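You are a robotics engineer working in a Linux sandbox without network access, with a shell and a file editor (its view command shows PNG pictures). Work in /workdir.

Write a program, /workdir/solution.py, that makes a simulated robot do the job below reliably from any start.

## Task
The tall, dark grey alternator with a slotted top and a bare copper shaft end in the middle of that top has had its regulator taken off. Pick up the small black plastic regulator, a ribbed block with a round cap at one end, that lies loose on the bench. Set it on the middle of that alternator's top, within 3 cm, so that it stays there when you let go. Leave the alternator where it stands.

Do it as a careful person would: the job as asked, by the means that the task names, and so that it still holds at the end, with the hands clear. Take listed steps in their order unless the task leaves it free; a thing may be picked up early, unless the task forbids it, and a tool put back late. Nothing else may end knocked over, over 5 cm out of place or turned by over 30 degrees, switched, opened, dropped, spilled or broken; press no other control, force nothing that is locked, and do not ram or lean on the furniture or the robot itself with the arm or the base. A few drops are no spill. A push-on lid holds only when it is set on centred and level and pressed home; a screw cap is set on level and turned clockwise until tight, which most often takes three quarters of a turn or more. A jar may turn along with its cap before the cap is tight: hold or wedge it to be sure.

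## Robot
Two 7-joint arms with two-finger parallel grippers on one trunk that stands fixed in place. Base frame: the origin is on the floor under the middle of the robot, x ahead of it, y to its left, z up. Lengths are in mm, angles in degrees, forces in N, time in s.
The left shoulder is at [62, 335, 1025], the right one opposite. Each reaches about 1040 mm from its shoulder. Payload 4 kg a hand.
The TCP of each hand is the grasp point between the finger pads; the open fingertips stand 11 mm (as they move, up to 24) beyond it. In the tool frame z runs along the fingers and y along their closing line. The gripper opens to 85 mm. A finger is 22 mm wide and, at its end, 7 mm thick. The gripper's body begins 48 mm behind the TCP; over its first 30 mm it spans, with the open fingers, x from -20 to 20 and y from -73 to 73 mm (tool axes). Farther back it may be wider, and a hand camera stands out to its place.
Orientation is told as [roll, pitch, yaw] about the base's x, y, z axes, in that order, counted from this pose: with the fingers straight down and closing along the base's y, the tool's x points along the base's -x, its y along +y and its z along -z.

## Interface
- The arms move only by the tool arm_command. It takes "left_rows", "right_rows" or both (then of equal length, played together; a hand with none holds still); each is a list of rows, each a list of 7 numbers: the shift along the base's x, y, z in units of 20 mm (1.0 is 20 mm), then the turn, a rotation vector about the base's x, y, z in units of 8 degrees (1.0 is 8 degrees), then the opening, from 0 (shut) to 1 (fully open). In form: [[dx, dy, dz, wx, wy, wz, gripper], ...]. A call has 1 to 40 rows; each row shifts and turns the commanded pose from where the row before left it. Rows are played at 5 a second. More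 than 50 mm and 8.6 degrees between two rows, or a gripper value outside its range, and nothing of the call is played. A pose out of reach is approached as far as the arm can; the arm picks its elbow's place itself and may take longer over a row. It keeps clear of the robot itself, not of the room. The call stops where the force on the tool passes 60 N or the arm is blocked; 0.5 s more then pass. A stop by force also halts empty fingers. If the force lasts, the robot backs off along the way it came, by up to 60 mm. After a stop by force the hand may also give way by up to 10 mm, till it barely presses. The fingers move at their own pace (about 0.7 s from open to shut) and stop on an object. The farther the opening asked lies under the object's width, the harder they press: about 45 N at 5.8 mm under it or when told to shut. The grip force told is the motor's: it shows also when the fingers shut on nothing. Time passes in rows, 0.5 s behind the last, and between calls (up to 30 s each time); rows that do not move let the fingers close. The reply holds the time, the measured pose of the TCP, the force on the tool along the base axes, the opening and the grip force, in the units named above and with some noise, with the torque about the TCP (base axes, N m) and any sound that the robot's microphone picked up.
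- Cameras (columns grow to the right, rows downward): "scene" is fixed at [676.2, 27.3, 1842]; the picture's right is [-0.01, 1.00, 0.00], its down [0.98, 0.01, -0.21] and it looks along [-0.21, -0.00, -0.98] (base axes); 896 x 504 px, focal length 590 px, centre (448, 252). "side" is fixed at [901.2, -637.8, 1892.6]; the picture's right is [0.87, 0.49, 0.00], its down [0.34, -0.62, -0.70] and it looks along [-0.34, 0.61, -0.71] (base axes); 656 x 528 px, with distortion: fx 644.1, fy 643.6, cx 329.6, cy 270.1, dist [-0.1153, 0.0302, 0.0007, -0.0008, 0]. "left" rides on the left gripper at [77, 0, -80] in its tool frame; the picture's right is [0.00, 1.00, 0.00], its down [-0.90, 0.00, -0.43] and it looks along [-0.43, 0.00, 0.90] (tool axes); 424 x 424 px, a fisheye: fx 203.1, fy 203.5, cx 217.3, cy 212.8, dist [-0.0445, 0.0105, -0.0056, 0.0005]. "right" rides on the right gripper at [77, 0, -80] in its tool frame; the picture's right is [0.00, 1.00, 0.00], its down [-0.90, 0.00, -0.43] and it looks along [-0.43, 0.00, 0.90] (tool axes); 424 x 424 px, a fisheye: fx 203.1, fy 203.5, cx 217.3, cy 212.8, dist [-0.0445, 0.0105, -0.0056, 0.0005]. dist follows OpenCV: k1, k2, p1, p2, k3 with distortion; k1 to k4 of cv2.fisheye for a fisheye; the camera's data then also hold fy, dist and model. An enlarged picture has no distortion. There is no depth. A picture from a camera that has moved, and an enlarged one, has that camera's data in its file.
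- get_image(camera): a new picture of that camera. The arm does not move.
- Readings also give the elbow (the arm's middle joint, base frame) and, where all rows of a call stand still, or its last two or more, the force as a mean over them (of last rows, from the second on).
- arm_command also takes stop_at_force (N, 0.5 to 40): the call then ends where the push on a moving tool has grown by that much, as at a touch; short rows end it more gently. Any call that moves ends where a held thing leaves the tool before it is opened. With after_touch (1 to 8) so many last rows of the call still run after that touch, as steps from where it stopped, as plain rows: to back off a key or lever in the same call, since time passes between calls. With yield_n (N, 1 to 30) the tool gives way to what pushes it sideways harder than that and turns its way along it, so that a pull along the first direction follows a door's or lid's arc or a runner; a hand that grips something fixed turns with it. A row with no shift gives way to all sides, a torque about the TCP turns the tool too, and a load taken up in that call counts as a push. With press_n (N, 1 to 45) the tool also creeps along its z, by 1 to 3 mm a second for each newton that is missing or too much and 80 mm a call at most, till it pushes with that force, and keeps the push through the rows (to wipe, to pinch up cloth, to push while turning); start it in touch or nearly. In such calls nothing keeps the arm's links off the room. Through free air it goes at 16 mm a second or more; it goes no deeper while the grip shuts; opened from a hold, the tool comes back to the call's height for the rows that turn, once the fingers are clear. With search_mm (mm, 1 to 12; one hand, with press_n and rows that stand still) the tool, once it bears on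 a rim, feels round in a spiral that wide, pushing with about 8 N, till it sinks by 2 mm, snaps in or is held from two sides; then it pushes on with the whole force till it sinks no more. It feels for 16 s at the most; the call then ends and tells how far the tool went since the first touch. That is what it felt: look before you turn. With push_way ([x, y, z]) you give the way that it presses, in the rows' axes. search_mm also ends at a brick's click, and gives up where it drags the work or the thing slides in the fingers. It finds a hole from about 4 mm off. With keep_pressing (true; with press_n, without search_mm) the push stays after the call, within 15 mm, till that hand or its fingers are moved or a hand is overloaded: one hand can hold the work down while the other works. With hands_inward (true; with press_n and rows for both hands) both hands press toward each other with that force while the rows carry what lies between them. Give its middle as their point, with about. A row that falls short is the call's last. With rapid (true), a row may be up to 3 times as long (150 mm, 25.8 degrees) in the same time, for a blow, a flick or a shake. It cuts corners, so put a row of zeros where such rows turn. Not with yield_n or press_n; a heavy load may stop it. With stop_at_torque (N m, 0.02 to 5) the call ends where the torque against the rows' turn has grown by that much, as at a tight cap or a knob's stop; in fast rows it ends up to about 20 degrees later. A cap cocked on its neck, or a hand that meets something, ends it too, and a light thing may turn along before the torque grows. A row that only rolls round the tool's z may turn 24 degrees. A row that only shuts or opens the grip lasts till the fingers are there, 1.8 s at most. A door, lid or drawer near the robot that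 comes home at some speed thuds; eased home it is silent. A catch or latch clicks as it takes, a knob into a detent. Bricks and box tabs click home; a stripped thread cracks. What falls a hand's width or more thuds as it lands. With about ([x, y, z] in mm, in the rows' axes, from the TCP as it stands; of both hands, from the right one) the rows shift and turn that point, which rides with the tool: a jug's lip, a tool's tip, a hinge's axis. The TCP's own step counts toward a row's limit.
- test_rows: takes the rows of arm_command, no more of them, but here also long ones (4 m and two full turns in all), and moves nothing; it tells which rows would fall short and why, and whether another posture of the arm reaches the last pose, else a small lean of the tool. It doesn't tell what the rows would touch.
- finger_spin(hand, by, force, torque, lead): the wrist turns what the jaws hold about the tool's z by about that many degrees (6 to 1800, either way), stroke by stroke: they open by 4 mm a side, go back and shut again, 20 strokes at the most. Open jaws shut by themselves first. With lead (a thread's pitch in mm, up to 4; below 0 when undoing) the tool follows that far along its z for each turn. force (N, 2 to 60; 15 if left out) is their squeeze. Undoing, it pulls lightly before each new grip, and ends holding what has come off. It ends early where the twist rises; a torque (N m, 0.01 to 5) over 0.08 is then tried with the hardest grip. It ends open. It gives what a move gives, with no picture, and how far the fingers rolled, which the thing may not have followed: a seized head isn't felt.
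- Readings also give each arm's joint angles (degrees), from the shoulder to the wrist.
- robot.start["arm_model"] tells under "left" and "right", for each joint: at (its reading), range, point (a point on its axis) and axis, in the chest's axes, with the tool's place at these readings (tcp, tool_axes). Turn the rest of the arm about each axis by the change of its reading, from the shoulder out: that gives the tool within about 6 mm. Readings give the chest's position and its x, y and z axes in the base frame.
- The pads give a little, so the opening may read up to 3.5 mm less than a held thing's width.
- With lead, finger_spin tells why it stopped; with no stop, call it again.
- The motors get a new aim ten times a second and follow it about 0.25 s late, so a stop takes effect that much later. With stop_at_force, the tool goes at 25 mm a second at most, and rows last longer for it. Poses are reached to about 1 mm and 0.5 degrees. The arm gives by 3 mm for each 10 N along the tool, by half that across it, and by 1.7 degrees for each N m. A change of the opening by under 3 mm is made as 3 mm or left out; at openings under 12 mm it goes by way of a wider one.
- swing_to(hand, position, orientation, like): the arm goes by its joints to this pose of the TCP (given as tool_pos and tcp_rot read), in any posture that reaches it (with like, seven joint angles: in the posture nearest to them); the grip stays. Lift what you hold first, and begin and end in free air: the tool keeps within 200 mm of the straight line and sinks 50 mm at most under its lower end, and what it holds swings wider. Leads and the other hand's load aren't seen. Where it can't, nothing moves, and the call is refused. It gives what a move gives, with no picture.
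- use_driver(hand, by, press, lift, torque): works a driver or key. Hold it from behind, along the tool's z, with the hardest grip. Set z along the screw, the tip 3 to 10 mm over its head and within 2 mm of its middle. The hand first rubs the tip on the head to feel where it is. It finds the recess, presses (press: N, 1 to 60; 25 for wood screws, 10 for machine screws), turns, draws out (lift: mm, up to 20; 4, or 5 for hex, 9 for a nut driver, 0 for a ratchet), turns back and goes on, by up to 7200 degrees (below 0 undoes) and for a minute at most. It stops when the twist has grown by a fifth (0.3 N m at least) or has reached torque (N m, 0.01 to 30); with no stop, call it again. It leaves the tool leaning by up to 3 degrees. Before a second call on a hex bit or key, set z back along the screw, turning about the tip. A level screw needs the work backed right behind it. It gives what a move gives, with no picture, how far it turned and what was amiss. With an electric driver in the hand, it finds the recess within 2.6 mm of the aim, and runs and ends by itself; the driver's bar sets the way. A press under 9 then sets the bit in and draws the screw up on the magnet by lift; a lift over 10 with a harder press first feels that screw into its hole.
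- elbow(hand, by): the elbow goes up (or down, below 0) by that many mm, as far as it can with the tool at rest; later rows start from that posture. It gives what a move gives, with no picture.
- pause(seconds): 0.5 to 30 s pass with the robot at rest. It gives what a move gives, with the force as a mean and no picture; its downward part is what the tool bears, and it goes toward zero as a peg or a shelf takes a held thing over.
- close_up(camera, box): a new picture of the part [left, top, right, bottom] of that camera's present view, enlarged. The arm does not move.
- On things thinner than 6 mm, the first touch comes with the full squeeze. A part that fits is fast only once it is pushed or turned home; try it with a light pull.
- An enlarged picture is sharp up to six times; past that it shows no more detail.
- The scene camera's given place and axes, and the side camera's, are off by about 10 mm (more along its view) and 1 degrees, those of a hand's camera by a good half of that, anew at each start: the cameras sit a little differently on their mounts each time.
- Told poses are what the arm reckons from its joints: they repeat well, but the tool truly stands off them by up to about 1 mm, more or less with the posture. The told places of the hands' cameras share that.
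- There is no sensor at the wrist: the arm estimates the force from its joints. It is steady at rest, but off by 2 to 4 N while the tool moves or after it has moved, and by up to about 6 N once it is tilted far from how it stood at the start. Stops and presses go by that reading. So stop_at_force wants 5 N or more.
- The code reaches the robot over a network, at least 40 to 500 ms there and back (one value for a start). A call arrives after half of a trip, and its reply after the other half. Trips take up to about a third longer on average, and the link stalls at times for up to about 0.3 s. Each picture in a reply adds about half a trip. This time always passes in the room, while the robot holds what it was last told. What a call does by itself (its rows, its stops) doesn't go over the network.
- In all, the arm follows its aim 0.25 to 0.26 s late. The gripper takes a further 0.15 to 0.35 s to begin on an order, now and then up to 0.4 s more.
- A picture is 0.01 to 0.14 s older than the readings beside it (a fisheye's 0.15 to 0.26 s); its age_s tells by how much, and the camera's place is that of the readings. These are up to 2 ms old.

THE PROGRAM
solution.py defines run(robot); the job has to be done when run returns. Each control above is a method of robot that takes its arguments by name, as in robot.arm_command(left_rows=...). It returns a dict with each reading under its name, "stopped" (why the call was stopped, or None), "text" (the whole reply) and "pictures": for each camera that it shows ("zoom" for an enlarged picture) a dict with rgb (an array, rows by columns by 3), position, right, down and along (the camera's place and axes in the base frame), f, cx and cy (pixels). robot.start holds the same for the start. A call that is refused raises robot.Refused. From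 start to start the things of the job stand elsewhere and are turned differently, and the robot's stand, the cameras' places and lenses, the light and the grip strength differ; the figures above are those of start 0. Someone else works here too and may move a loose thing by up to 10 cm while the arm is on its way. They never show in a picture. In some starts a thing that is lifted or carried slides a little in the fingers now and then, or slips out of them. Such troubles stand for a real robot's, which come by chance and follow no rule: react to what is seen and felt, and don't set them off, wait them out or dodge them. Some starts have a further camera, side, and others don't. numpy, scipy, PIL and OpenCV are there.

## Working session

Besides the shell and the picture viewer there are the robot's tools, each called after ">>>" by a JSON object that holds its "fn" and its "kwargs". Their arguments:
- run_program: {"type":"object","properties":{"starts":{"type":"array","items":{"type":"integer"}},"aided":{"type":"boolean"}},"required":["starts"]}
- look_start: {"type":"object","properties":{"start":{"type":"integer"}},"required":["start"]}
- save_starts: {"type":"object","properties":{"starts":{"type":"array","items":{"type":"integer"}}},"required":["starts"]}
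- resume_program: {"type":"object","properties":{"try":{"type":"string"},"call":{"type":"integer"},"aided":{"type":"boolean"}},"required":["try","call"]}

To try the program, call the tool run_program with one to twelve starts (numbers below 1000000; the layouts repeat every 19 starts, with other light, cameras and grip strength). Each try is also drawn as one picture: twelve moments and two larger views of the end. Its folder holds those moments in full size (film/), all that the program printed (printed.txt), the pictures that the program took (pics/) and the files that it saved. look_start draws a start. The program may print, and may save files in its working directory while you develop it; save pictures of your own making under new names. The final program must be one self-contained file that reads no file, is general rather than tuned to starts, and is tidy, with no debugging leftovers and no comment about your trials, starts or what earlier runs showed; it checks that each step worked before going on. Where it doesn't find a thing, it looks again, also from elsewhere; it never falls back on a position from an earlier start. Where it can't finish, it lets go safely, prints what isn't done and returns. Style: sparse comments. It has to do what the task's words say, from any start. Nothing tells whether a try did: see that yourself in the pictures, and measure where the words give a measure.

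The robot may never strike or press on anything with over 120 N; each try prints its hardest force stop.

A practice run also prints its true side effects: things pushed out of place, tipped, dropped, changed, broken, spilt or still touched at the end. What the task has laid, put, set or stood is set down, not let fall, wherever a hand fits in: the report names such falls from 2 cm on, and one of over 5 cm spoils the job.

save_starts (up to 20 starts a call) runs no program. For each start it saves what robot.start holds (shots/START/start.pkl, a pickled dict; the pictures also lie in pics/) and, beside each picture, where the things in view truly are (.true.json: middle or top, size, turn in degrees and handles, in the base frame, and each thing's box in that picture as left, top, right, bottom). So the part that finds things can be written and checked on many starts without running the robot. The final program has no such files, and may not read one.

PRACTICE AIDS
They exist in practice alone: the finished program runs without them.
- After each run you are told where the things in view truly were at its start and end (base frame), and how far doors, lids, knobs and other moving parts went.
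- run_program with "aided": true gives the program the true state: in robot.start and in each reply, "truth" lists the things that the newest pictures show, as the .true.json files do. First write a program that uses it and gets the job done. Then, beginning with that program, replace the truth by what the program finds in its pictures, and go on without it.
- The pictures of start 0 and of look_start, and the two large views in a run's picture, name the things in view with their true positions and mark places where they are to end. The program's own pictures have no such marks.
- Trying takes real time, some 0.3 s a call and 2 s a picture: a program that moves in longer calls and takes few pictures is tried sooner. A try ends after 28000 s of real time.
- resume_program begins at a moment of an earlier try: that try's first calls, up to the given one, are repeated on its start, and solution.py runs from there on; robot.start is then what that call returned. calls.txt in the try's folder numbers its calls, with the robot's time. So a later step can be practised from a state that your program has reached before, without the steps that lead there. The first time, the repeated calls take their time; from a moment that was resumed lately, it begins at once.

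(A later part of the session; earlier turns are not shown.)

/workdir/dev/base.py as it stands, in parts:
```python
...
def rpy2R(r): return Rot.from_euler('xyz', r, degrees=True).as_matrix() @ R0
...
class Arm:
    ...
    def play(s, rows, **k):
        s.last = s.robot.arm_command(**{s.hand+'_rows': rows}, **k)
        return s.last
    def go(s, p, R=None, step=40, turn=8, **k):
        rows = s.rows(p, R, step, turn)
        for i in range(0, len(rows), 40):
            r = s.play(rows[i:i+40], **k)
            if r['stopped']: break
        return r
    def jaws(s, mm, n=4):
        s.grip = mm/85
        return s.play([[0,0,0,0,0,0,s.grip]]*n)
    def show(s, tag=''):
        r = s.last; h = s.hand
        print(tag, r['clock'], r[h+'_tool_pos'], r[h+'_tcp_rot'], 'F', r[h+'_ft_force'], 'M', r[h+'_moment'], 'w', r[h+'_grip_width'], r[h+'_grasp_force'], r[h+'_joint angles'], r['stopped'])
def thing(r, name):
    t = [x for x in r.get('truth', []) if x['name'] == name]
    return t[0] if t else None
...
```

```bash
cd /workdir; cat dev/base.py > solution.py; cat >> solution.py <<'EOF'
def run(robot):
    import pickle
    a = Arm(robot, 'left')
    c = np.array([675., -8.])
    R = rpy2R([-25,-30,0])
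    cs = [R@np.array([x,y,24.]) for x in (-11,11) for y in (-7,7)]
    tip = min(cs, key=lambda v:v[2]); print(tip)
    a.go([600, 100, 1200], R); a.jaws(0)
    a.go([620, 170, 960], R)
    a.go([620, 170, 890], R, step=4, stop_at_force=6); a.show('bench'); print(a.p+tip)
    a.go([620, 170, 1100], R)
    out = []
    for i, dx in enumerate(range(-48, 49, 8)):
        line = []
        for dy in range(-48, 49, 8):
            p = c+[dx, dy]
            a.go(np.array([*p, 1042])-tip, R)
            r = a.go(np.array([*p, 985])-tip, R, step=3, stop_at_force=5)
            out.append((dx, dy, a.p+tip, r['left_ft_force'], r['stopped']))
            line.append('%5.1f' % (a.p[2]+tip[2]-1000))
            a.go(np.array([*p, 1042])-tip, R)
        print('%3d'%dx, ' '.join(line))
    a.show()
    a.go([600, 60, 1200], R)
    pickle.dump(out, open('probe.pkl','wb'))
EOF
```

```text
(no output)
```

>>> {"fn": "run_program", "kwargs": {"starts": [0]}}

```text
start 0: the program ran to its end; ended at 991 s after 513 calls; force stops 0; side effects: none; picture: runs/005_start0/film.png
truly, at the start (base frame, mm): spare regulator middle [724.0, 144.0, 894.0], turned 9.0 degrees; dirty alternator middle [675.0, -8.0, 956.0], turned -78.0 degrees; black test probe middle [619.0, 39.0, 885.0], turned -26.0 degrees; red test probe middle [584.0, 101.0, 885.0], turned -22.0 degrees; hand impact driver middle [659.0, -264.0, 895.0], turned -75.0 degrees
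truly, at the end (base frame, mm): spare regulator middle [724.0, 144.0, 894.0], turned 9.0 degrees; dirty alternator middle [675.0, -8.0, 956.0], turned -78.0 degrees; cordless impact wrench middle [820.0, 93.0, 1013.0], turned 105.0 degrees; wrench socket middle [787.0, 213.0, 1070.0], turned to 0.0 degrees (shut 0.0, open 360.0); wrench trigger middle [816.0, 104.0, 1020.0], slid to -0.0 (shut 0.0, open 7.0); black test probe middle [619.0, 39.0, 885.0], turned -26.0 degrees; red test probe middle [584.0, 101.0, 885.0], turned -22.0 degrees; multimeter dial middle [703.0, 262.0, 915.0], turned to 0.0 degrees (shut -100.0, open 100.0); wrench battery middle [824.0, 76.0, 901.0], turned 105.0 degrees; vented cover middle [789.0, -55.0, 891.0], turned -82.0 degrees; red test lead middle [552.0, 135.0, 831.0]; small nut middle [804.0, 10.0, 882.0], turned -90.0 degrees; digital multimeter middle [712.0, 263.0, 901.0], turned -86.0 degrees; black test lead middle [552.0, 104.0, 806.0]; flat bit middle [652.0, 346.0, 890.0], turned -114.0 degrees; red spray button middle [777.0, 434.0, 1079.0], slid to -0.0 (shut 0.0, open 2.0)
truly, parts that move: wrench socket turns from 0 (shut) to 360 (open) degrees: 0 at the start, 0 to 0 on the way, 0 at the end; wrench trigger slides from 0 (shut) to 7 (open) mm: -0 at the start, -0 to -0 on the way, -0 at the end; multimeter dial turns from -100 (shut) to 100 (open) degrees: 0 at the start, 0 to 0 on the way, 0 at the end; red spray button slides from 0 (shut) to 2 (open) mm: -0 at the start, -0 to -0 on the way, -0 at the end
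[  2.82857792  -3.79868377 -26.89924067]
bench 11.5 [620.5, 170.0, 906.5] [-24.8, -29.9, -0.3] F [1.3, 1.0, 1.9] M [0.33, 0.29, -0.06] w 0.0 36.1 [-27.5, 40.7, -48.1, 106.8, 30.0, 12.6, 155.2] stopped in row 16 (left hand): the force on the tool changed by as much as was asked; the commanded pose now lies on the row's line, as far along as the tool got
[623.32857792 166.20131623 879.60075933]
-48 -12.5  -7.1   1.6   7.1   7.1   7.2   7.0   5.9  -2.4  -2.5  -2.6  -6.3 -11.5
-40  -7.2  -2.4   0.2   3.6   7.3   7.0   7.0   7.3   0.5   0.4  -2.4  -2.6  -6.5
-32  -4.9  -2.2  -2.4   2.1   6.2   4.5  -0.7   2.6   4.0   4.6   3.4   6.5   7.7
-24  -2.1  -2.2   2.4   4.5   1.9  -2.6  12.5   9.5   7.5   7.3   8.6  10.7  12.2
-16   4.6   5.3   4.8   7.4   5.6  14.0  17.1  14.4   8.2  11.0  13.3  14.6  14.5
 -8  10.1  10.1   9.6   9.7   9.6  17.9  21.3  19.2  11.7  14.4  14.8  14.3  14.6
  0  14.6  14.7  14.6  14.6  14.0  17.8  22.6  22.0  11.5  14.5  14.6  14.7  14.8
  8  14.7  14.7  15.0  14.7  14.6  13.5  16.4  17.6  14.7  14.7  21.6  17.4  14.6
 16  14.6  14.8  14.9  14.9  14.7  14.7  13.2  14.2  20.7  23.9  26.5  22.1  14.5
 24  10.7  14.8  14.5  14.6  14.8  14.7  14.8  14.8  24.3  26.9  31.1  26.5  14.5
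 32  10.2  14.9  14.9  14.8  14.9  14.9  14.7  14.6  18.7  25.2  25.7  15.3  13.4
 40   4.0   8.9  14.8  14.9  15.0  14.7  14.7  14.6  14.6  14.6  14.8  12.8   2.9
 48  -3.0   3.4   7.4  12.2  14.8  14.7  14.9  15.0  14.7  14.2  11.4   2.1 -14.0
 988.7 [717.8, 42.5, 1069.5] [-25.0, -29.9, 0.0] F [1.6, 0.4, 0.9] M [0.21, 0.25, -0.08] w 0.0 36.2 [-8.4, 43.5, -54.5, 66.5, 31.6, 47.3, 147.8] None
```

```bash
cd /workdir; cat >> dev/base.py <<'EOF'
CAM = np.array([77., 0, -80]); LOOK = np.array([-0.43, 0, 0.90])
def tool(lean, az, spin=0):
    """lean degrees from vertical, the wrist displaced toward azimuth az; spin 0 has the camera below."""
    return Rot.from_euler('z', az+180, degrees=True).as_matrix() @ rpy2R([0, -lean, 0]) @ Rot.from_euler('z', spin, degrees=True).as_matrix()
def hzoom(robot, a, c, half):
    import cv2
    R = a.R; pos = a.p+R@CAM
    d = np.array(c)-pos
    v = np.array([d@R[:,1], d@(R@[-0.9,0,-0.43]), d@(R@LOOK)])
    th = np.arctan2(np.hypot(*v[:2]), v[2]); uv = np.array([217.3,212.8])+203*th*v[:2]/max(np.hypot(*v[:2]),1e-6)
    h = half*203/np.linalg.norm(v)
    return robot.close_up(camera=a.hand, box=[int(uv[0]-h), int(uv[1]-h), int(uv[0]+h), int(uv[1]+h)])
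EOF
cat dev/base.py > solution.py; cat >> solution.py <<'EOF'
def run(robot):
    import pickle
    a = Arm(robot, 'left')
    out=[]
    c = np.array([724,144,894.])
    a.go([560,170,1200], tool(20,180))
    for lean, az, back in ((25,180,90),(45,180,90),(0,180,60),(35,130,110)):
        R = tool(lean, az)
        pos = c - (R@LOOK)*(back+110)
        a.go(pos-R@CAM, R); a.show()
        r = robot.get_image(camera='left'); out.append(r['pictures']['left'])
        r = hzoom(robot, a, c, 60); out.append(r['pictures']['zoom']); print(r['text'], {k:v for k,v in out[-1].items() if k!='rgb'})
    a.go([560,170,1200], tool(20,180))
    pickle.dump(out, open('views.pkl','wb'))
EOF
```

```text
(no output)
```

>>> {"fn": "run_program", "kwargs": {"starts": [0], "aided": true}}

```text
start 0: the program ran to its end; ended at 23 s after 14 calls; force stops 0; side effects: none; picture: runs/006_start0/film.png
truly, at the start (base frame, mm): spare regulator middle [724.0, 144.0, 894.0], turned 9.0 degrees; dirty alternator middle [675.0, -8.0, 956.0], turned -78.0 degrees; black test probe middle [619.0, 39.0, 885.0], turned -26.0 degrees; red test probe middle [584.0, 101.0, 885.0], turned -22.0 degrees; hand impact driver middle [659.0, -264.0, 895.0], turned -75.0 degrees
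truly, at the end (base frame, mm): spare regulator middle [724.0, 144.0, 894.0], turned 9.0 degrees; dirty alternator middle [675.0, -8.0, 956.0], turned -78.0 degrees; wrench socket middle [807.0, 219.0, 1070.0], turned to -0.0 degrees (shut 0.0, open 360.0); cordless impact wrench middle [827.0, 97.0, 1013.0], turned 99.0 degrees; wrench direction switch middle [825.0, 87.0, 1038.0], slid to -3.0 (shut -3.0, open 3.0); red test probe middle [584.0, 101.0, 885.0], turned -22.0 degrees; wrench trigger middle [825.0, 109.0, 1020.0], slid to -0.0 (shut 0.0, open 7.0); multimeter dial middle [703.0, 262.0, 915.0], turned to 0.0 degrees (shut -100.0, open 100.0); black test probe middle [619.0, 39.0, 885.0], turned -26.0 degrees; yellow hold button middle [728.0, 284.0, 912.0], slid to -0.0 (shut 0.0, open 2.0); digital multimeter middle [712.0, 263.0, 901.0], turned -86.0 degrees; red spray button middle [777.0, 434.0, 1079.0], slid to -0.0 (shut 0.0, open 2.0); cross bit middle [613.0, 360.0, 890.0], turned -103.0 degrees; flat bit middle [652.0, 346.0, 890.0], turned -114.0 degrees; red test lead middle [552.0, 135.0, 831.0]; red tool tin middle [621.0, 362.0, 892.0], turned -19.0 degrees
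truly, parts that move: wrench socket turns from 0 (shut) to 360 (open) degrees: 0 at the start, 0 to 0 on the way, -0 at the end; wrench trigger slides from 0 (shut) to 7 (open) mm: -0 at the start, -0 to -0 on the way, -0 at the end; multimeter dial turns from -100 (shut) to 100 (open) degrees: 0 at the start, 0 to 0 on the way, 0 at the end; red spray button slides from 0 (shut) to 2 (open) mm: -0 at the start, -0 to -0 on the way, -0 at the end; battery release button slides from 0 (shut) to 2 (open) mm: -0 at the start, -0 to -0 on the way, -0 at the end; yellow hold button slides from 0 (shut) to 2 (open) mm: -0 at the start, -0 to -0 on the way, -0 at the end; wrench direction switch slides from -3 (shut) to 3 (open) mm: -3 at the start, -3 to -3 on the way, -3 at the end
 4.5 [673.8, 143.8, 981.4] [0.3, -24.8, -0.1] F [0.4, 0.2, 1.0] M [0.09, 0.15, -0.06] w 85.2 0.0 [21.7, 32.7, 1.0, 79.1, 11.7, 45.6, 152.5] None
3.20 times; it has an f, cx and cy of its own {'position': array([ 570.9,  143.7, 1021.2]), 'right': array([-7.0e-04,  1.0e+00,  3.7e-03]), 'down': array([ 0.6387, -0.0024,  0.7695]), 'along': array([ 0.7695,  0.003 , -0.6387]), 'f': 650.9, 'cx': 214.9, 'cy': 214.9, 'age_s': 0.214}
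 7.0 [645.9, 144.5, 958.1] [-0.3, -45.4, 0.5] F [-0.3, 1.1, 1.3] M [0.11, 0.07, -0.11] w 85.2 0.1 [51.5, 29.5, 34.9, 109.7, 32.3, 4.1, 121.7] None
3.23 times; it has an f, cx and cy of its own {'position': array([535.6, 144.1, 958.8]), 'right': array([-0.0048,  1.    , -0.0026]), 'down': array([0.3265, 0.0041, 0.9452]), 'along': array([ 0.9452,  0.0037, -0.3265]), 'f': 656.3, 'cx': 216.7, 'cy': 214.9, 'age_s': 0.189}
 14.6 [727.1, 143.5, 966.4] [-0.4, -0.3, 0.0] F [0.6, -0.8, 0.6] M [0.17, 0.16, 0.02] w 85.2 0.0 [14.5, 69.7, -48.3, 3.7, 47.0, 107.4, 162.5] None
2.66 times; it has an f, cx and cy of its own {'position': array([ 649.9,  144.7, 1045.3]), 'right': array([-0.0017,  1.    , -0.0053]), 'down': array([0.9004, 0.0037, 0.4353]), 'along': array([ 0.4353, -0.004 , -0.9004]), 'f': 540.3, 'cx': 209.4, 'cy': 211.1, 'age_s': 0.215}
 19.4 [672.4, 206.2, 981.8] [0.6, -34.5, -50.4] F [0.7, 1.6, -0.4] M [0.11, -0.01, -0.22] w 85.2 0.1 [-32.7, 82.2, -116.8, 84.8, 87.4, 82.9, 175.4] None
3.60 times; it has an f, cx and cy of its own {'position': array([ 603.3,  289.2, 1003.5]), 'right': array([0.7668, 0.6419, 0.0083]), 'down': array([ 0.3154, -0.3879,  0.8661]), 'along': array([ 0.5591, -0.6615, -0.4999]), 'f': 730.6, 'cx': 219.2, 'cy': 217.0, 'age_s': 0.186}
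```

```bash
cd /workdir; python3 -c "
import pickle,numpy as np,cv2
o=pickle.load(open('runs/006_start0/views.pkl','rb'))
g=lambda im:(255*(im/255.)**0.7).astype('u1')
top=np.hstack([g(p['rgb'][:424,:424]) for p in o[0::2]]);bot=np.hstack([cv2.resize(g(p['rgb']),(424,424)) for p in o[1::2]])
cv2.imwrite('pics/a.png',np.vstack([top,bot])[...,::-1])"
```

```text
(no output)
```

View /workdir/pics/a.png

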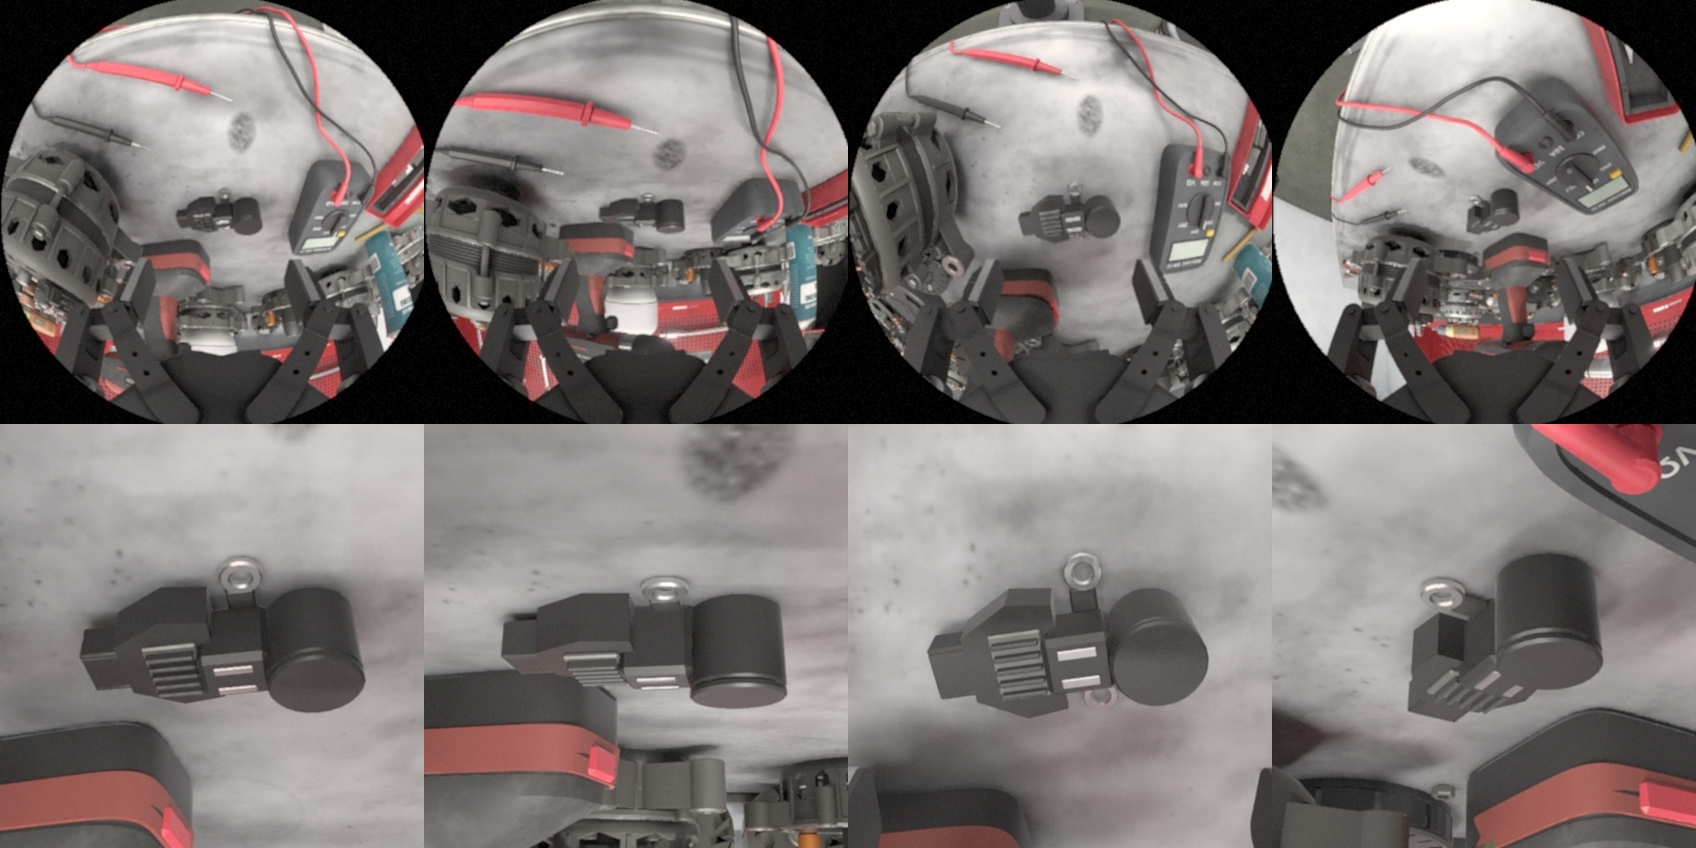

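```bash
cd /workdir; cat dev/base.py > solution.py; cat >> solution.py <<'EOF'
def run(robot):
    a = Arm(robot, 'left')
    rng = np.random.default_rng(int(abs(robot.start['pictures']['scene']['position']).sum()*10))
    def reg(tag):
        t = thing(a.last, 'spare regulator')
        if t:
            print('  ', tag, a.last['clock'], t['centre'], t['yaw'], t['tilt'], 'inhand', np.round(a.R.T@(np.array(t['centre'])-a.p),1), 'w', a.last['left_grip_width'], a.last['left_grasp_force'], a.last['stopped'] and a.last['stopped'][:60])
        else: print('  ', tag, 'not seen')
        return t
    def pic():
        a.last = robot.get_image(camera='left') if False else a.last
    alt = np.array(thing(robot.start, 'dirty alternator')['centre'])
    t = reg('start')
    a.jaws(62, 1)
    for k in range(3):
        yaw = np.radians(t['yaw']); ey = np.array([-np.sin(yaw), np.cos(yaw), 0])
        back = ey if ey[0] < 0 else -ey
        az = np.degrees(np.arctan2(back[1], back[0]))
        R = tool(25, az)
        g = np.array(t['centre'])-9*ey; g[2] = 880+5+11*np.sin(np.radians(25))+21.5*np.cos(np.radians(25)); g += back*7
        if k == 0: a.go(g-R[:,2]*250, R); reg('far')
        a.go(g-R[:,2]*80, R); t2 = reg('pre')
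        if np.linalg.norm(np.subtract(t2['centre'], t['centre'])) < 2: break
        t = t2
    a.go(g, R, step=10); reg('at')
    a.jaws(0, 6); reg('shut')
    a.go(g+[0,0,30], R, step=10); reg('lift')
    a.go(g+[-40,0,180], R, step=20); t = reg('lift2')
    off = R.T@(np.array(t['centre'])-a.p)
    az2 = 180.
    R2 = tool(25, az2)
    d = np.array([rng.choice([0, 4, 8, 12]), rng.choice([-4, 0, 4])])
    goal = np.array([alt[0]+d[0], alt[1]+d[1], 1037])
    a.go(goal+[0,0,40]-R2@off, R2, step=20); t = reg('over')
    off = a.R.T@(np.array(t['centre'])-a.p)
    a.go(goal+[0,0,8]-R2@off, R2, step=10); reg('near')
    a.go(goal+[0,0,-15]-R2@off, R2, step=2, stop_at_force=5); t0 = reg('touch')
    a.jaws(62, 6); reg('open')
    a.go(a.p-R2[:,2]*60+[0,0,20], R2, step=10); reg('back')
    a.play([[0,0,0,0,0,0,a.grip]]*15); t = reg('end')
    print('RESULT d', d, 'set', np.subtract(t0['centre'], [alt[0], alt[1], 0]), t0['yaw'], 'end', np.subtract(t['centre'], [alt[0], alt[1], 0]), t['yaw'], t['tilt'])
EOF
```

```text
(no output)
```

>>> {"fn": "run_program", "kwargs": {"starts": [1,7,8,9], "aided": true}}

```text
start 1: the program ran to its end; ended at 27 s after 13 calls; force stops 0; side effects: none; picture: runs/007_start1/film.png
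truly, at the start (base frame, mm): spare regulator middle [702.0, 91.0, 894.0], turned -86.0 degrees; dirty alternator middle [675.0, -58.0, 956.0], turned -78.0 degrees; black test probe middle [619.0, -11.0, 885.0], turned -26.0 degrees; red test probe middle [584.0, 51.0, 885.0], turned -22.0 degrees; hand impact driver middle [659.0, -314.0, 895.0], turned -75.0 degrees
truly, at the end (base frame, mm): spare regulator middle [679.0, -54.0, 1037.0], turned -90.0 degrees; dirty alternator middle [675.0, -58.0, 956.0], turned -78.0 degrees; cordless impact wrench middle [819.0, 43.0, 1013.0], turned 105.0 degrees; wrench trigger middle [816.0, 54.0, 1020.0], slid to -0.0 (shut 0.0, open 7.0); black test probe middle [619.0, -11.0, 885.0], turned -26.0 degrees; red test probe middle [584.0, 51.0, 885.0], turned -22.0 degrees; wrench socket middle [787.0, 163.0, 1070.0], turned to 0.0 degrees (shut 0.0, open 360.0); vented cover middle [789.0, -105.0, 891.0], turned -82.0 degrees; battery release button middle [811.0, 74.0, 914.0], slid to -0.0 (shut 0.0, open 2.0); wrench battery middle [824.0, 26.0, 901.0], turned 105.0 degrees; red test lead middle [551.0, 85.0, 831.0]; multimeter dial middle [703.0, 212.0, 915.0], turned to 0.0 degrees (shut -100.0, open 100.0); black test lead middle [551.0, 54.0, 806.0]; hand impact driver middle [659.0, -314.0, 895.0], turned -75.0 degrees; plain cover middle [892.0, -166.0, 898.0], turned -89.0 degrees; claw rotor middle [951.0, -43.0, 944.0], turned -120.0 degrees
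truly, parts that move: wrench socket turns from 0 (shut) to 360 (open) degrees: 0 at the start, 0 to 0 on the way, 0 at the end; wrench trigger slides from 0 (shut) to 7 (open) mm: -0 at the start, -0 to -0 on the way, -0 at the end; multimeter dial turns from -100 (shut) to 100 (open) degrees: 0 at the start, 0 to 0 on the way, 0 at the end; yellow hold button slides from 0 (shut) to 2 (open) mm: -0 at the start, -0 to -0 on the way, -0 at the end; battery release button slides from 0 (shut) to 2 (open) mm: -0 at the start, -0 to -0 on the way, -0 at the end
   start 0.0 [702.0, 91.0, 894.0] -86.0 0 inhand [-373.1  -91.3  336.4] w 85.3 0.1 None
   far 3.6 [702.0, 91.0, 894.0] -86.0 0 inhand [ -7.5  -0.4 271.2] w 62.4 0.1 None
   pre 5.2 [702.0, 91.0, 894.0] -86.0 0 inhand [-7.2 -0.5 99.8] w 62.4 0.1 None
   at 7.5 [702.0, 91.0, 894.0] -86.0 0 inhand [-9.   0.1 19.5] w 62.4 0.0 None
   shut 9.7 [702.0, 91.0, 894.0] -86.0 0 inhand [-9.1  0.6 20.4] w 42.1 38.9 None
   lift 11.1 [704.0, 92.0, 925.0] -86.0 1 inhand [-9.8  0.9 21.1] w 42.1 38.6 None
   lift2 13.3 [663.0, 92.0, 1073.0] -86.0 0 inhand [-9.5  0.4 20.6] w 42.1 38.4 None
   over 15.5 [679.0, -54.0, 1077.0] -89.0 0 inhand [-9.1  0.4 20.5] w 42.1 39.0 None
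   near 16.9 [679.0, -54.0, 1046.0] -90.0 0 inhand [-9.3  0.7 20.2] w 42.1 38.1 None
   touch 19.2 [679.0, -54.0, 1037.0] -90.0 0 inhand [-8.9  0.8 20.6] w 42.1 38.3 stopped in row 8 (left hand): the force on the tool changed 
   open 21.6 [679.0, -54.0, 1037.0] -90.0 0 inhand [-9.2  1.1 20.7] w 61.6 0.0 None
   back 23.8 [679.0, -54.0, 1037.0] -90.0 0 inhand [-0.8  1.1 98.9] w 61.6 0.0 None
   end 27.4 [679.0, -54.0, 1037.0] -90.0 0 inhand [-0.8  1.  98.4] w 61.6 0.0 None
RESULT d [4 4] set [   4.    4. 1037.] -90.0 end [   4.    4. 1037.] -90.0 0

start 7: the program ran to its end; ended at 28 s after 13 calls; force stops 0; side effects: none; picture: runs/007_start7/film.png
truly, at the start (base frame, mm): spare regulator middle [762.0, 128.0, 894.0], turned 79.0 degrees; dirty alternator middle [725.0, -8.0, 956.0], turned -78.0 degrees; red test probe middle [634.0, 101.0, 885.0], turned -22.0 degrees; red test lead middle [602.0, 135.0, 831.0]
truly, at the end (base frame, mm): spare regulator middle [725.0, -7.0, 1037.0], turned 90.0 degrees; dirty alternator middle [725.0, -8.0, 956.0], turned -78.0 degrees; cordless impact wrench middle [870.0, 93.0, 1013.0], turned 105.0 degrees; black test probe middle [669.0, 39.0, 885.0], turned -26.0 degrees; wrench socket middle [837.0, 213.0, 1070.0], turned to 0.0 degrees (shut 0.0, open 360.0); red test probe middle [634.0, 101.0, 885.0], turned -22.0 degrees; vented cover middle [839.0, -55.0, 891.0], turned -82.0 degrees; small nut middle [854.0, 10.0, 882.0], turned -90.0 degrees; wrench battery middle [874.0, 76.0, 901.0], turned 105.0 degrees; battery release button middle [861.0, 124.0, 914.0], slid to -0.0 (shut 0.0, open 2.0); red test lead middle [602.0, 135.0, 831.0]; plain cover middle [943.0, -116.0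, 898.0], turned -89.0 degrees; multimeter dial middle [753.0, 262.0, 915.0], turned to 0.0 degrees (shut -100.0, open 100.0); claw rotor middle [1001.0, 7.0, 944.0], turned -120.0 degrees; hand impact driver middle [709.0, -264.0, 895.0], turned -75.0 degrees; black test lead middle [602.0, 104.0, 806.0]
truly, parts that move: wrench socket turns from 0 (shut) to 360 (open) degrees: 0 at the start, 0 to 0 on the way, 0 at the end; multimeter dial turns from -100 (shut) to 100 (open) degrees: 0 at the start, 0 to 0 on the way, 0 at the end; battery release button slides from 0 (shut) to 2 (open) mm: -0 at the start, -0 to -0 on the way, -0 at the end
   start 0.0 [762.0, 128.0, 894.0] 79.0 0 inhand [-425.7  -40.9  289.2] w 85.1 0.0 None
   far 3.7 [762.0, 128.0, 894.0] 79.0 0 inhand [  7.5  -0.8 263.1] w 62.5 0.0 None
   pre 5.4 [762.0, 128.0, 894.0] 79.0 0 inhand [ 8.6  0.5 91.7] w 62.5 0.0 None
   at 7.8 [762.0, 128.0, 894.0] 79.0 0 inhand [ 7.6  0.1 13.9] w 62.5 0.0 None
   shut 10.1 [762.0, 128.0, 894.0] 79.0 0 inhand [ 7.6 -0.  14. ] w 42.2 34.0 None
   lift 11.4 [763.0, 128.0, 923.0] 79.0 0 inhand [ 8.  -0.2 13.9] w 42.2 33.4 None
   lift2 13.7 [723.0, 127.0, 1073.0] 79.0 0 inhand [ 7.5 -0.5 13.4] w 42.2 34.3 None
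   over 15.7 [725.0, -8.0, 1077.0] 90.0 0 inhand [ 7.7 -0.6 14. ] w 42.2 33.5 None
   near 17.2 [725.0, -8.0, 1046.0] 90.0 0 inhand [ 7.9 -0.6 13.8] w 42.2 33.5 None
   touch 19.5 [725.0, -7.0, 1037.0] 90.0 0 inhand [ 7.8  0.5 13.5] w 42.2 34.3 stopped in row 8 (left hand): the force on the tool changed 
   open 21.9 [725.0, -7.0, 1037.0] 90.0 0 inhand [ 7.9  0.5 13.6] w 62.9 0.0 None
   back 24.2 [725.0, -7.0, 1037.0] 90.0 0 inhand [15.5 -0.2 92. ] w 62.9 0.1 None
   end 27.9 [725.0, -7.0, 1037.0] 90.0 0 inhand [15.7 -0.4 92. ] w 62.9 0.1 None
RESULT d [0 0] set [0.000e+00 1.000e+00 1.037e+03] 90.0 end [0.000e+00 1.000e+00 1.037e+03] 90.0 0

start 8: the program ran to its end; ended at 34 s after 15 calls; force stops 0; side effects: spare regulator was let fall 2 cm into its place; picture: runs/007_start8/film.png
truly, at the start (base frame, mm): spare regulator middle [661.0, 76.0, 894.0], turned -86.0 degrees; dirty alternator middle [625.0, -108.0, 956.0], turned -78.0 degrees; red test probe middle [534.0, 1.0, 885.0], turned -22.0 degrees; cross bit middle [563.0, 260.0, 890.0], turned -103.0 degrees; cross bit middle [563.0, 274.0, 890.0], turned -105.0 degrees; red tool tin middle [571.0, 263.0, 892.0], turned -19.0 degrees; red test lead middle [501.0, 35.0, 831.0]; wrench socket middle [737.0, 113.0, 1070.0], turned to 0.0 degrees (shut 0.0, open 360.0); flat bit middle [602.0, 246.0, 890.0], turned -113.0 degrees; multimeter dial middle [653.0, 162.0, 915.0], turned to 0.0 degrees (shut -100.0, open 100.0); flat bit middle [601.0, 257.0, 890.0], turned -117.0 degrees; black test probe middle [569.0, -61.0, 885.0], turned -26.0 degrees; red tin lid middle [591.0, 319.0, 892.0], turned to 180.0 degrees (shut 0.0, open 180.0); black test lead middle [501.0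, 4.0, 806.0]; digital multimeter middle [662.0, 163.0, 901.0], turned -86.0 degrees; yellow hold button middle [678.0, 184.0, 912.0], slid to -0.0 (shut 0.0, open 2.0)
truly, at the end (base frame, mm): spare regulator middle [601.0, -112.0, 1031.0], turned -88.0 degrees; dirty alternator middle [625.0, -108.0, 956.0], turned -78.0 degrees; cordless impact wrench middle [776.0, -1.0, 1013.0], turned 98.0 degrees; wrench trigger middle [774.0, 10.0, 1020.0], slid to -0.0 (shut 0.0, open 7.0); black test probe middle [569.0, -61.0, 885.0], turned -26.0 degrees; red test probe middle [534.0, 1.0, 885.0], turned -22.0 degrees; wrench socket middle [758.0, 121.0, 1070.0], turned to 0.0 degrees (shut 0.0, open 360.0); vented cover middle [739.0, -155.0, 891.0], turned -82.0 degrees; small nut middle [754.0, -90.0, 882.0], turned -90.0 degrees; wrench battery middle [779.0, -18.0, 901.0], turned 98.0 degrees; battery release button middle [771.0, 30.0, 914.0], slid to -0.0 (shut 0.0, open 2.0); red test lead middle [501.0, 35.0, 831.0]; hand impact driver middle [609.0, -364.0, 895.0], turned -75.0 degrees; multimeter dial middle [653.0, 162.0, 915.0], turned to 0.0 degrees (shut -100.0, open 100.0); plain cover middle [843.0, -216.0, 898.0], turned -89.0 degrees; claw rotor middle [901.0, -93.0, 944.0], turned -120.0 degrees
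truly, parts that move: wrench socket turns from 0 (shut) to 360 (open) degrees: 0 at the start, 0 to 0 on the way, 0 at the end; multimeter dial turns from -100 (shut) to 100 (open) degrees: 0 at the start, 0 to 0 on the way, 0 at the end; red tin lid turns from 0 (shut) to 180 (open) degrees: 180 at the start, 180 to 180 on the way, 180 at the end; yellow hold button slides from 0 (shut) to 2 (open) mm: -0 at the start, -0 to -0 on the way, -0 at the end; wrench trigger slides from 0 (shut) to 7 (open) mm: -0 at the start, -0 to -0 on the way, -0 at the end; battery release button slides from 0 (shut) to 2 (open) mm: -0 at the start, -0 to -0 on the way, -0 at the end; red spray button slides from 0 (shut) to 2 (open) mm: -0 at the start, -0 to -0 on the way, -0 at the end
   start 0.0 [661.0, 76.0, 894.0] -86.0 0 inhand [-306.4  -49.9  288.7] w 85.1 0.0 None
   far 3.1 [661.0, 76.0, 894.0] -86.0 0 inhand [-10.3  -2.3 270. ] w 62.3 0.1 None
   pre 5.1 [666.0, 76.0, 894.0] -86.0 0 inhand [-11.    0.  103.5] w 62.3 0.1 None
   pre 6.2 [740.0, 73.0, 894.0] -83.0 0 inhand [-75.4  -7.7 130.7] w 62.3 0.0 None
   pre 7.5 [740.0, 73.0, 894.0] -83.0 0 inhand [ -9.    0.5 100.7] w 62.3 0.1 None
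   at 10.2 [740.0, 73.0, 894.0] -83.0 0 inhand [-7.3 -0.3 20.5] w 62.3 0.1 None
   shut 12.9 [740.0, 73.0, 894.0] -83.0 0 inhand [-7.4 -0.2 20.1] w 42.2 20.0 None
   lift 14.7 [739.0, 73.0, 922.0] -83.0 1 inhand [-8.2  0.1 20.3] w 42.2 18.9 None
   lift2 18.0 [699.0, 72.0, 1063.0] -85.0 46 inhand [-1.4 -0.1 31.2] w 42.2 19.8 None
   over 21.8 [624.0, -112.0, 1077.0] -91.0 49 inhand [ 0.1 -0.5 31. ] w 42.2 19.8 None
   near 23.5 [623.0, -111.0, 1055.0] -91.0 47 inhand [-0.2 -0.4 30.8] w 42.2 19.6 None
   touch 25.2 [624.0, -111.0, 1055.0] -89.0 44 inhand [-1.8  0.9 29.7] w 42.2 20.2 stopped in row 4 (left hand): the force on the tool changed 
   open 27.8 [601.0, -112.0, 1031.0] -88.0 20 inhand [31.2 -1.5 40.7] w 61.9 0.1 None
   back 30.4 [601.0, -112.0, 1031.0] -88.0 20 inhand [ 37.6  -1.3 119.2] w 61.9 0.1 None
   end 34.3 [601.0, -112.0, 1031.0] -88.0 20 inhand [ 37.7  -1.6 119. ] w 61.9 0.1 None
RESULT d [ 0 -4] set [-1.000e+00 -3.000e+00  1.055e+03] -89.0 end [ -24.   -4. 1031.] -88.0 20

start 9: the program ran to its end; ended at 39 s after 15 calls; force stops 0; side effects: regulator spare was dragged, not carried; picture: runs/007_start9/film.png
truly, at the start (base frame, mm): spare regulator middle [713.0, 80.0, 894.0], turned -85.0 degrees; dirty alternator middle [675.0, -58.0, 956.0], turned -78.0 degrees; red test probe middle [584.0, 51.0, 885.0], turned -22.0 degrees; black test probe middle [619.0, -11.0, 885.0], turned -26.0 degrees; red test lead middle [551.0, 85.0, 831.0]; cross bit middle [613.0, 310.0, 890.0], turned -103.0 degrees; cross bit middle [613.0, 324.0, 890.0], turned -105.0 degrees; red tool tin middle [621.0, 313.0, 892.0], turned -19.0 degrees; black test lead middle [551.0, 54.0, 806.0]; flat bit middle [652.0, 296.0, 890.0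], turned -113.0 degrees
truly, at the end (base frame, mm): spare regulator middle [734.0, 132.0, 894.0], turned -86.0 degrees; dirty alternator middle [675.0, -58.0, 956.0], turned -78.0 degrees; cordless impact wrench middle [819.0, 43.0, 1013.0], turned 105.0 degrees; wrench trigger middle [816.0, 55.0, 1020.0], slid to -0.0 (shut 0.0, open 7.0); wrench socket middle [787.0, 163.0, 1070.0], turned to 0.0 degrees (shut 0.0, open 360.0); black test probe middle [619.0, -11.0, 885.0], turned -26.0 degrees; red test probe middle [584.0, 51.0, 885.0], turned -22.0 degrees; vented cover middle [789.0, -105.0, 891.0], turned -82.0 degrees; battery release button middle [811.0, 74.0, 914.0], slid to -0.0 (shut 0.0, open 2.0); small nut middle [804.0, -40.0, 882.0], turned -90.0 degrees; wrench battery middle [824.0, 27.0, 901.0], turned 105.0 degrees; multimeter dial middle [703.0, 212.0, 915.0], turned to 0.0 degrees (shut -100.0, open 100.0); red test lead middle [551.0, 85.0, 831.0]; hand impact driver middle [659.0, -314.0, 895.0], turned -75.0 degrees; black test lead middle [551.0, 54.0, 806.0]; digital multimeter middle [712.0, 213.0, 901.0], turned -86.0 degrees
truly, parts that move: wrench socket turns from 0 (shut) to 360 (open) degrees: 0 at the start, 0 to 0 on the way, 0 at the end; wrench trigger slides from 0 (shut) to 7 (open) mm: -0 at the start, -0 to -0 on the way, -0 at the end; multimeter dial turns from -100 (shut) to 100 (open) degrees: 0 at the start, 0 to 0 on the way, 0 at the end; yellow hold button slides from 0 (shut) to 2 (open) mm: -0 at the start, -0 to -0 on the way, -0 at the end; battery release button slides from 0 (shut) to 2 (open) mm: -0 at the start, -0 to -0 on the way, -0 at the end
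   start 0.0 [713.0, 80.0, 894.0] -85.0 0 inhand [-368.4  -71.4  288.8] w 85.2 0.0 None
   far 3.4 [713.0, 80.0, 894.0] -85.0 0 inhand [ -9.2  -1.4 270.8] w 62.4 0.2 None
   pre 5.4 [713.0, 80.0, 894.0] -85.0 0 inhand [-8.000e+00 -1.000e-01  1.003e+02] w 62.4 0.0 None
   at 7.9 [734.0, 132.0, 894.0] -86.0 0 inhand [-30.2  50.   31. ] w 62.4 0.1 None
   shut 10.8 [734.0, 132.0, 894.0] -86.0 0 inhand [-31.2  49.9  31.1] w 0.0 16.8 None
   lift 12.2 [734.0, 132.0, 894.0] -86.0 0 inhand [-18.7  50.6  58.3] w 0.0 16.6 None
   lift2 14.8 [734.0, 132.0, 894.0] -86.0 0 inhand [  9.1  46.1 211.8] w 0.0 17.0 None
   over 18.2 [734.0, 132.0, 894.0] -86.0 0 inhand [ 29.4 165.1 335.4] w 0.0 16.9 None
   near 19.2 [734.0, 132.0, 894.0] -86.0 0 inhand [ 28.9 167.4 337. ] w 0.0 17.1 None
   touch 30.7 [734.0, 132.0, 894.0] -86.0 0 inhand [ 32.4 187.8 344.9] w 0.0 17.3 None
   open 33.6 [734.0, 132.0, 894.0] -86.0 0 inhand [ 32.2 188.3 344.8] w 62.0 0.1 None
   back 34.7 [734.0, 132.0, 894.0] -86.0 0 inhand [ 32.4 187.6 349. ] w 62.0 0.1 None
   end 38.6 [734.0, 132.0, 894.0] -86.0 0 inhand [ 32.2 187.2 349.4] w 62.0 0.0 None
RESULT d [12  4] set [ 59. 190. 894.] -86.0 end [ 59. 190. 894.] -86.0 0
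```

```bash
cd /workdir; cat dev/base.py > solution.py; cat >> solution.py <<'EOF'
def run(robot):
    import pickle
    b = Arm(robot, 'right'); b.go([330,-330,1200])
    a = Arm(robot, 'left'); a.last = b.last
    out=[]
    C = np.array([720,80,950.])
    views = [((520,-40,1260),25,175,0),((500,60,1240),33,190,0),((520,160,1270),20,180,0),((530,260,1240),33,165,0),
             ((600,60,1290),25,180,-60),((600,-30,1290),25,160,-100),((620,160,1320),12,180,-140),
             ((650,-40,1320),32,150,-180),((690,60,1320),30,160,-180),((710,160,1320),30,180,-180),((710,260,1320),28,200,-200),((610,260,1300),20,180,-260)]
    for pos, lean, az, spin in views:
        R = tool(lean, az, spin)
        r = a.go(np.array(pos)-R@CAM, R); 
        log = [l for l in r['text'].split('\n') if 'reach' in l or 'short' in l]
        if log: print(log)
        r = robot.get_image(camera='left'); raw = r['pictures']['left']; a.last = r if 'left_tool_pos' in r else a.last
        d = C-raw['position']; v = np.array([d@raw['right'], d@raw['down'], d@raw['along']])
        th = np.arctan2(np.hypot(*v[:2]), v[2]); uv = np.array([raw['cx'],raw['cy']])+203*th*v[:2]/max(np.hypot(*v[:2]),1e-6)
        uv = np.clip(uv, 116, 424-116)
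        z = robot.close_up(camera='left', box=[int(uv[0]-115),int(uv[1]-115),int(uv[0]+115),int(uv[1]+115)])
        out.append(dict(p=a.p, R=a.R, q=a.last['left_joint angles'], raw=raw, zoom=z['pictures']['zoom'], truth=r.get('truth'), keys=list(r.keys())))
    pickle.dump(dict(views=out, start=robot.start), open('survey.pkl','wb'))
EOF
```

```text
(no output)
```

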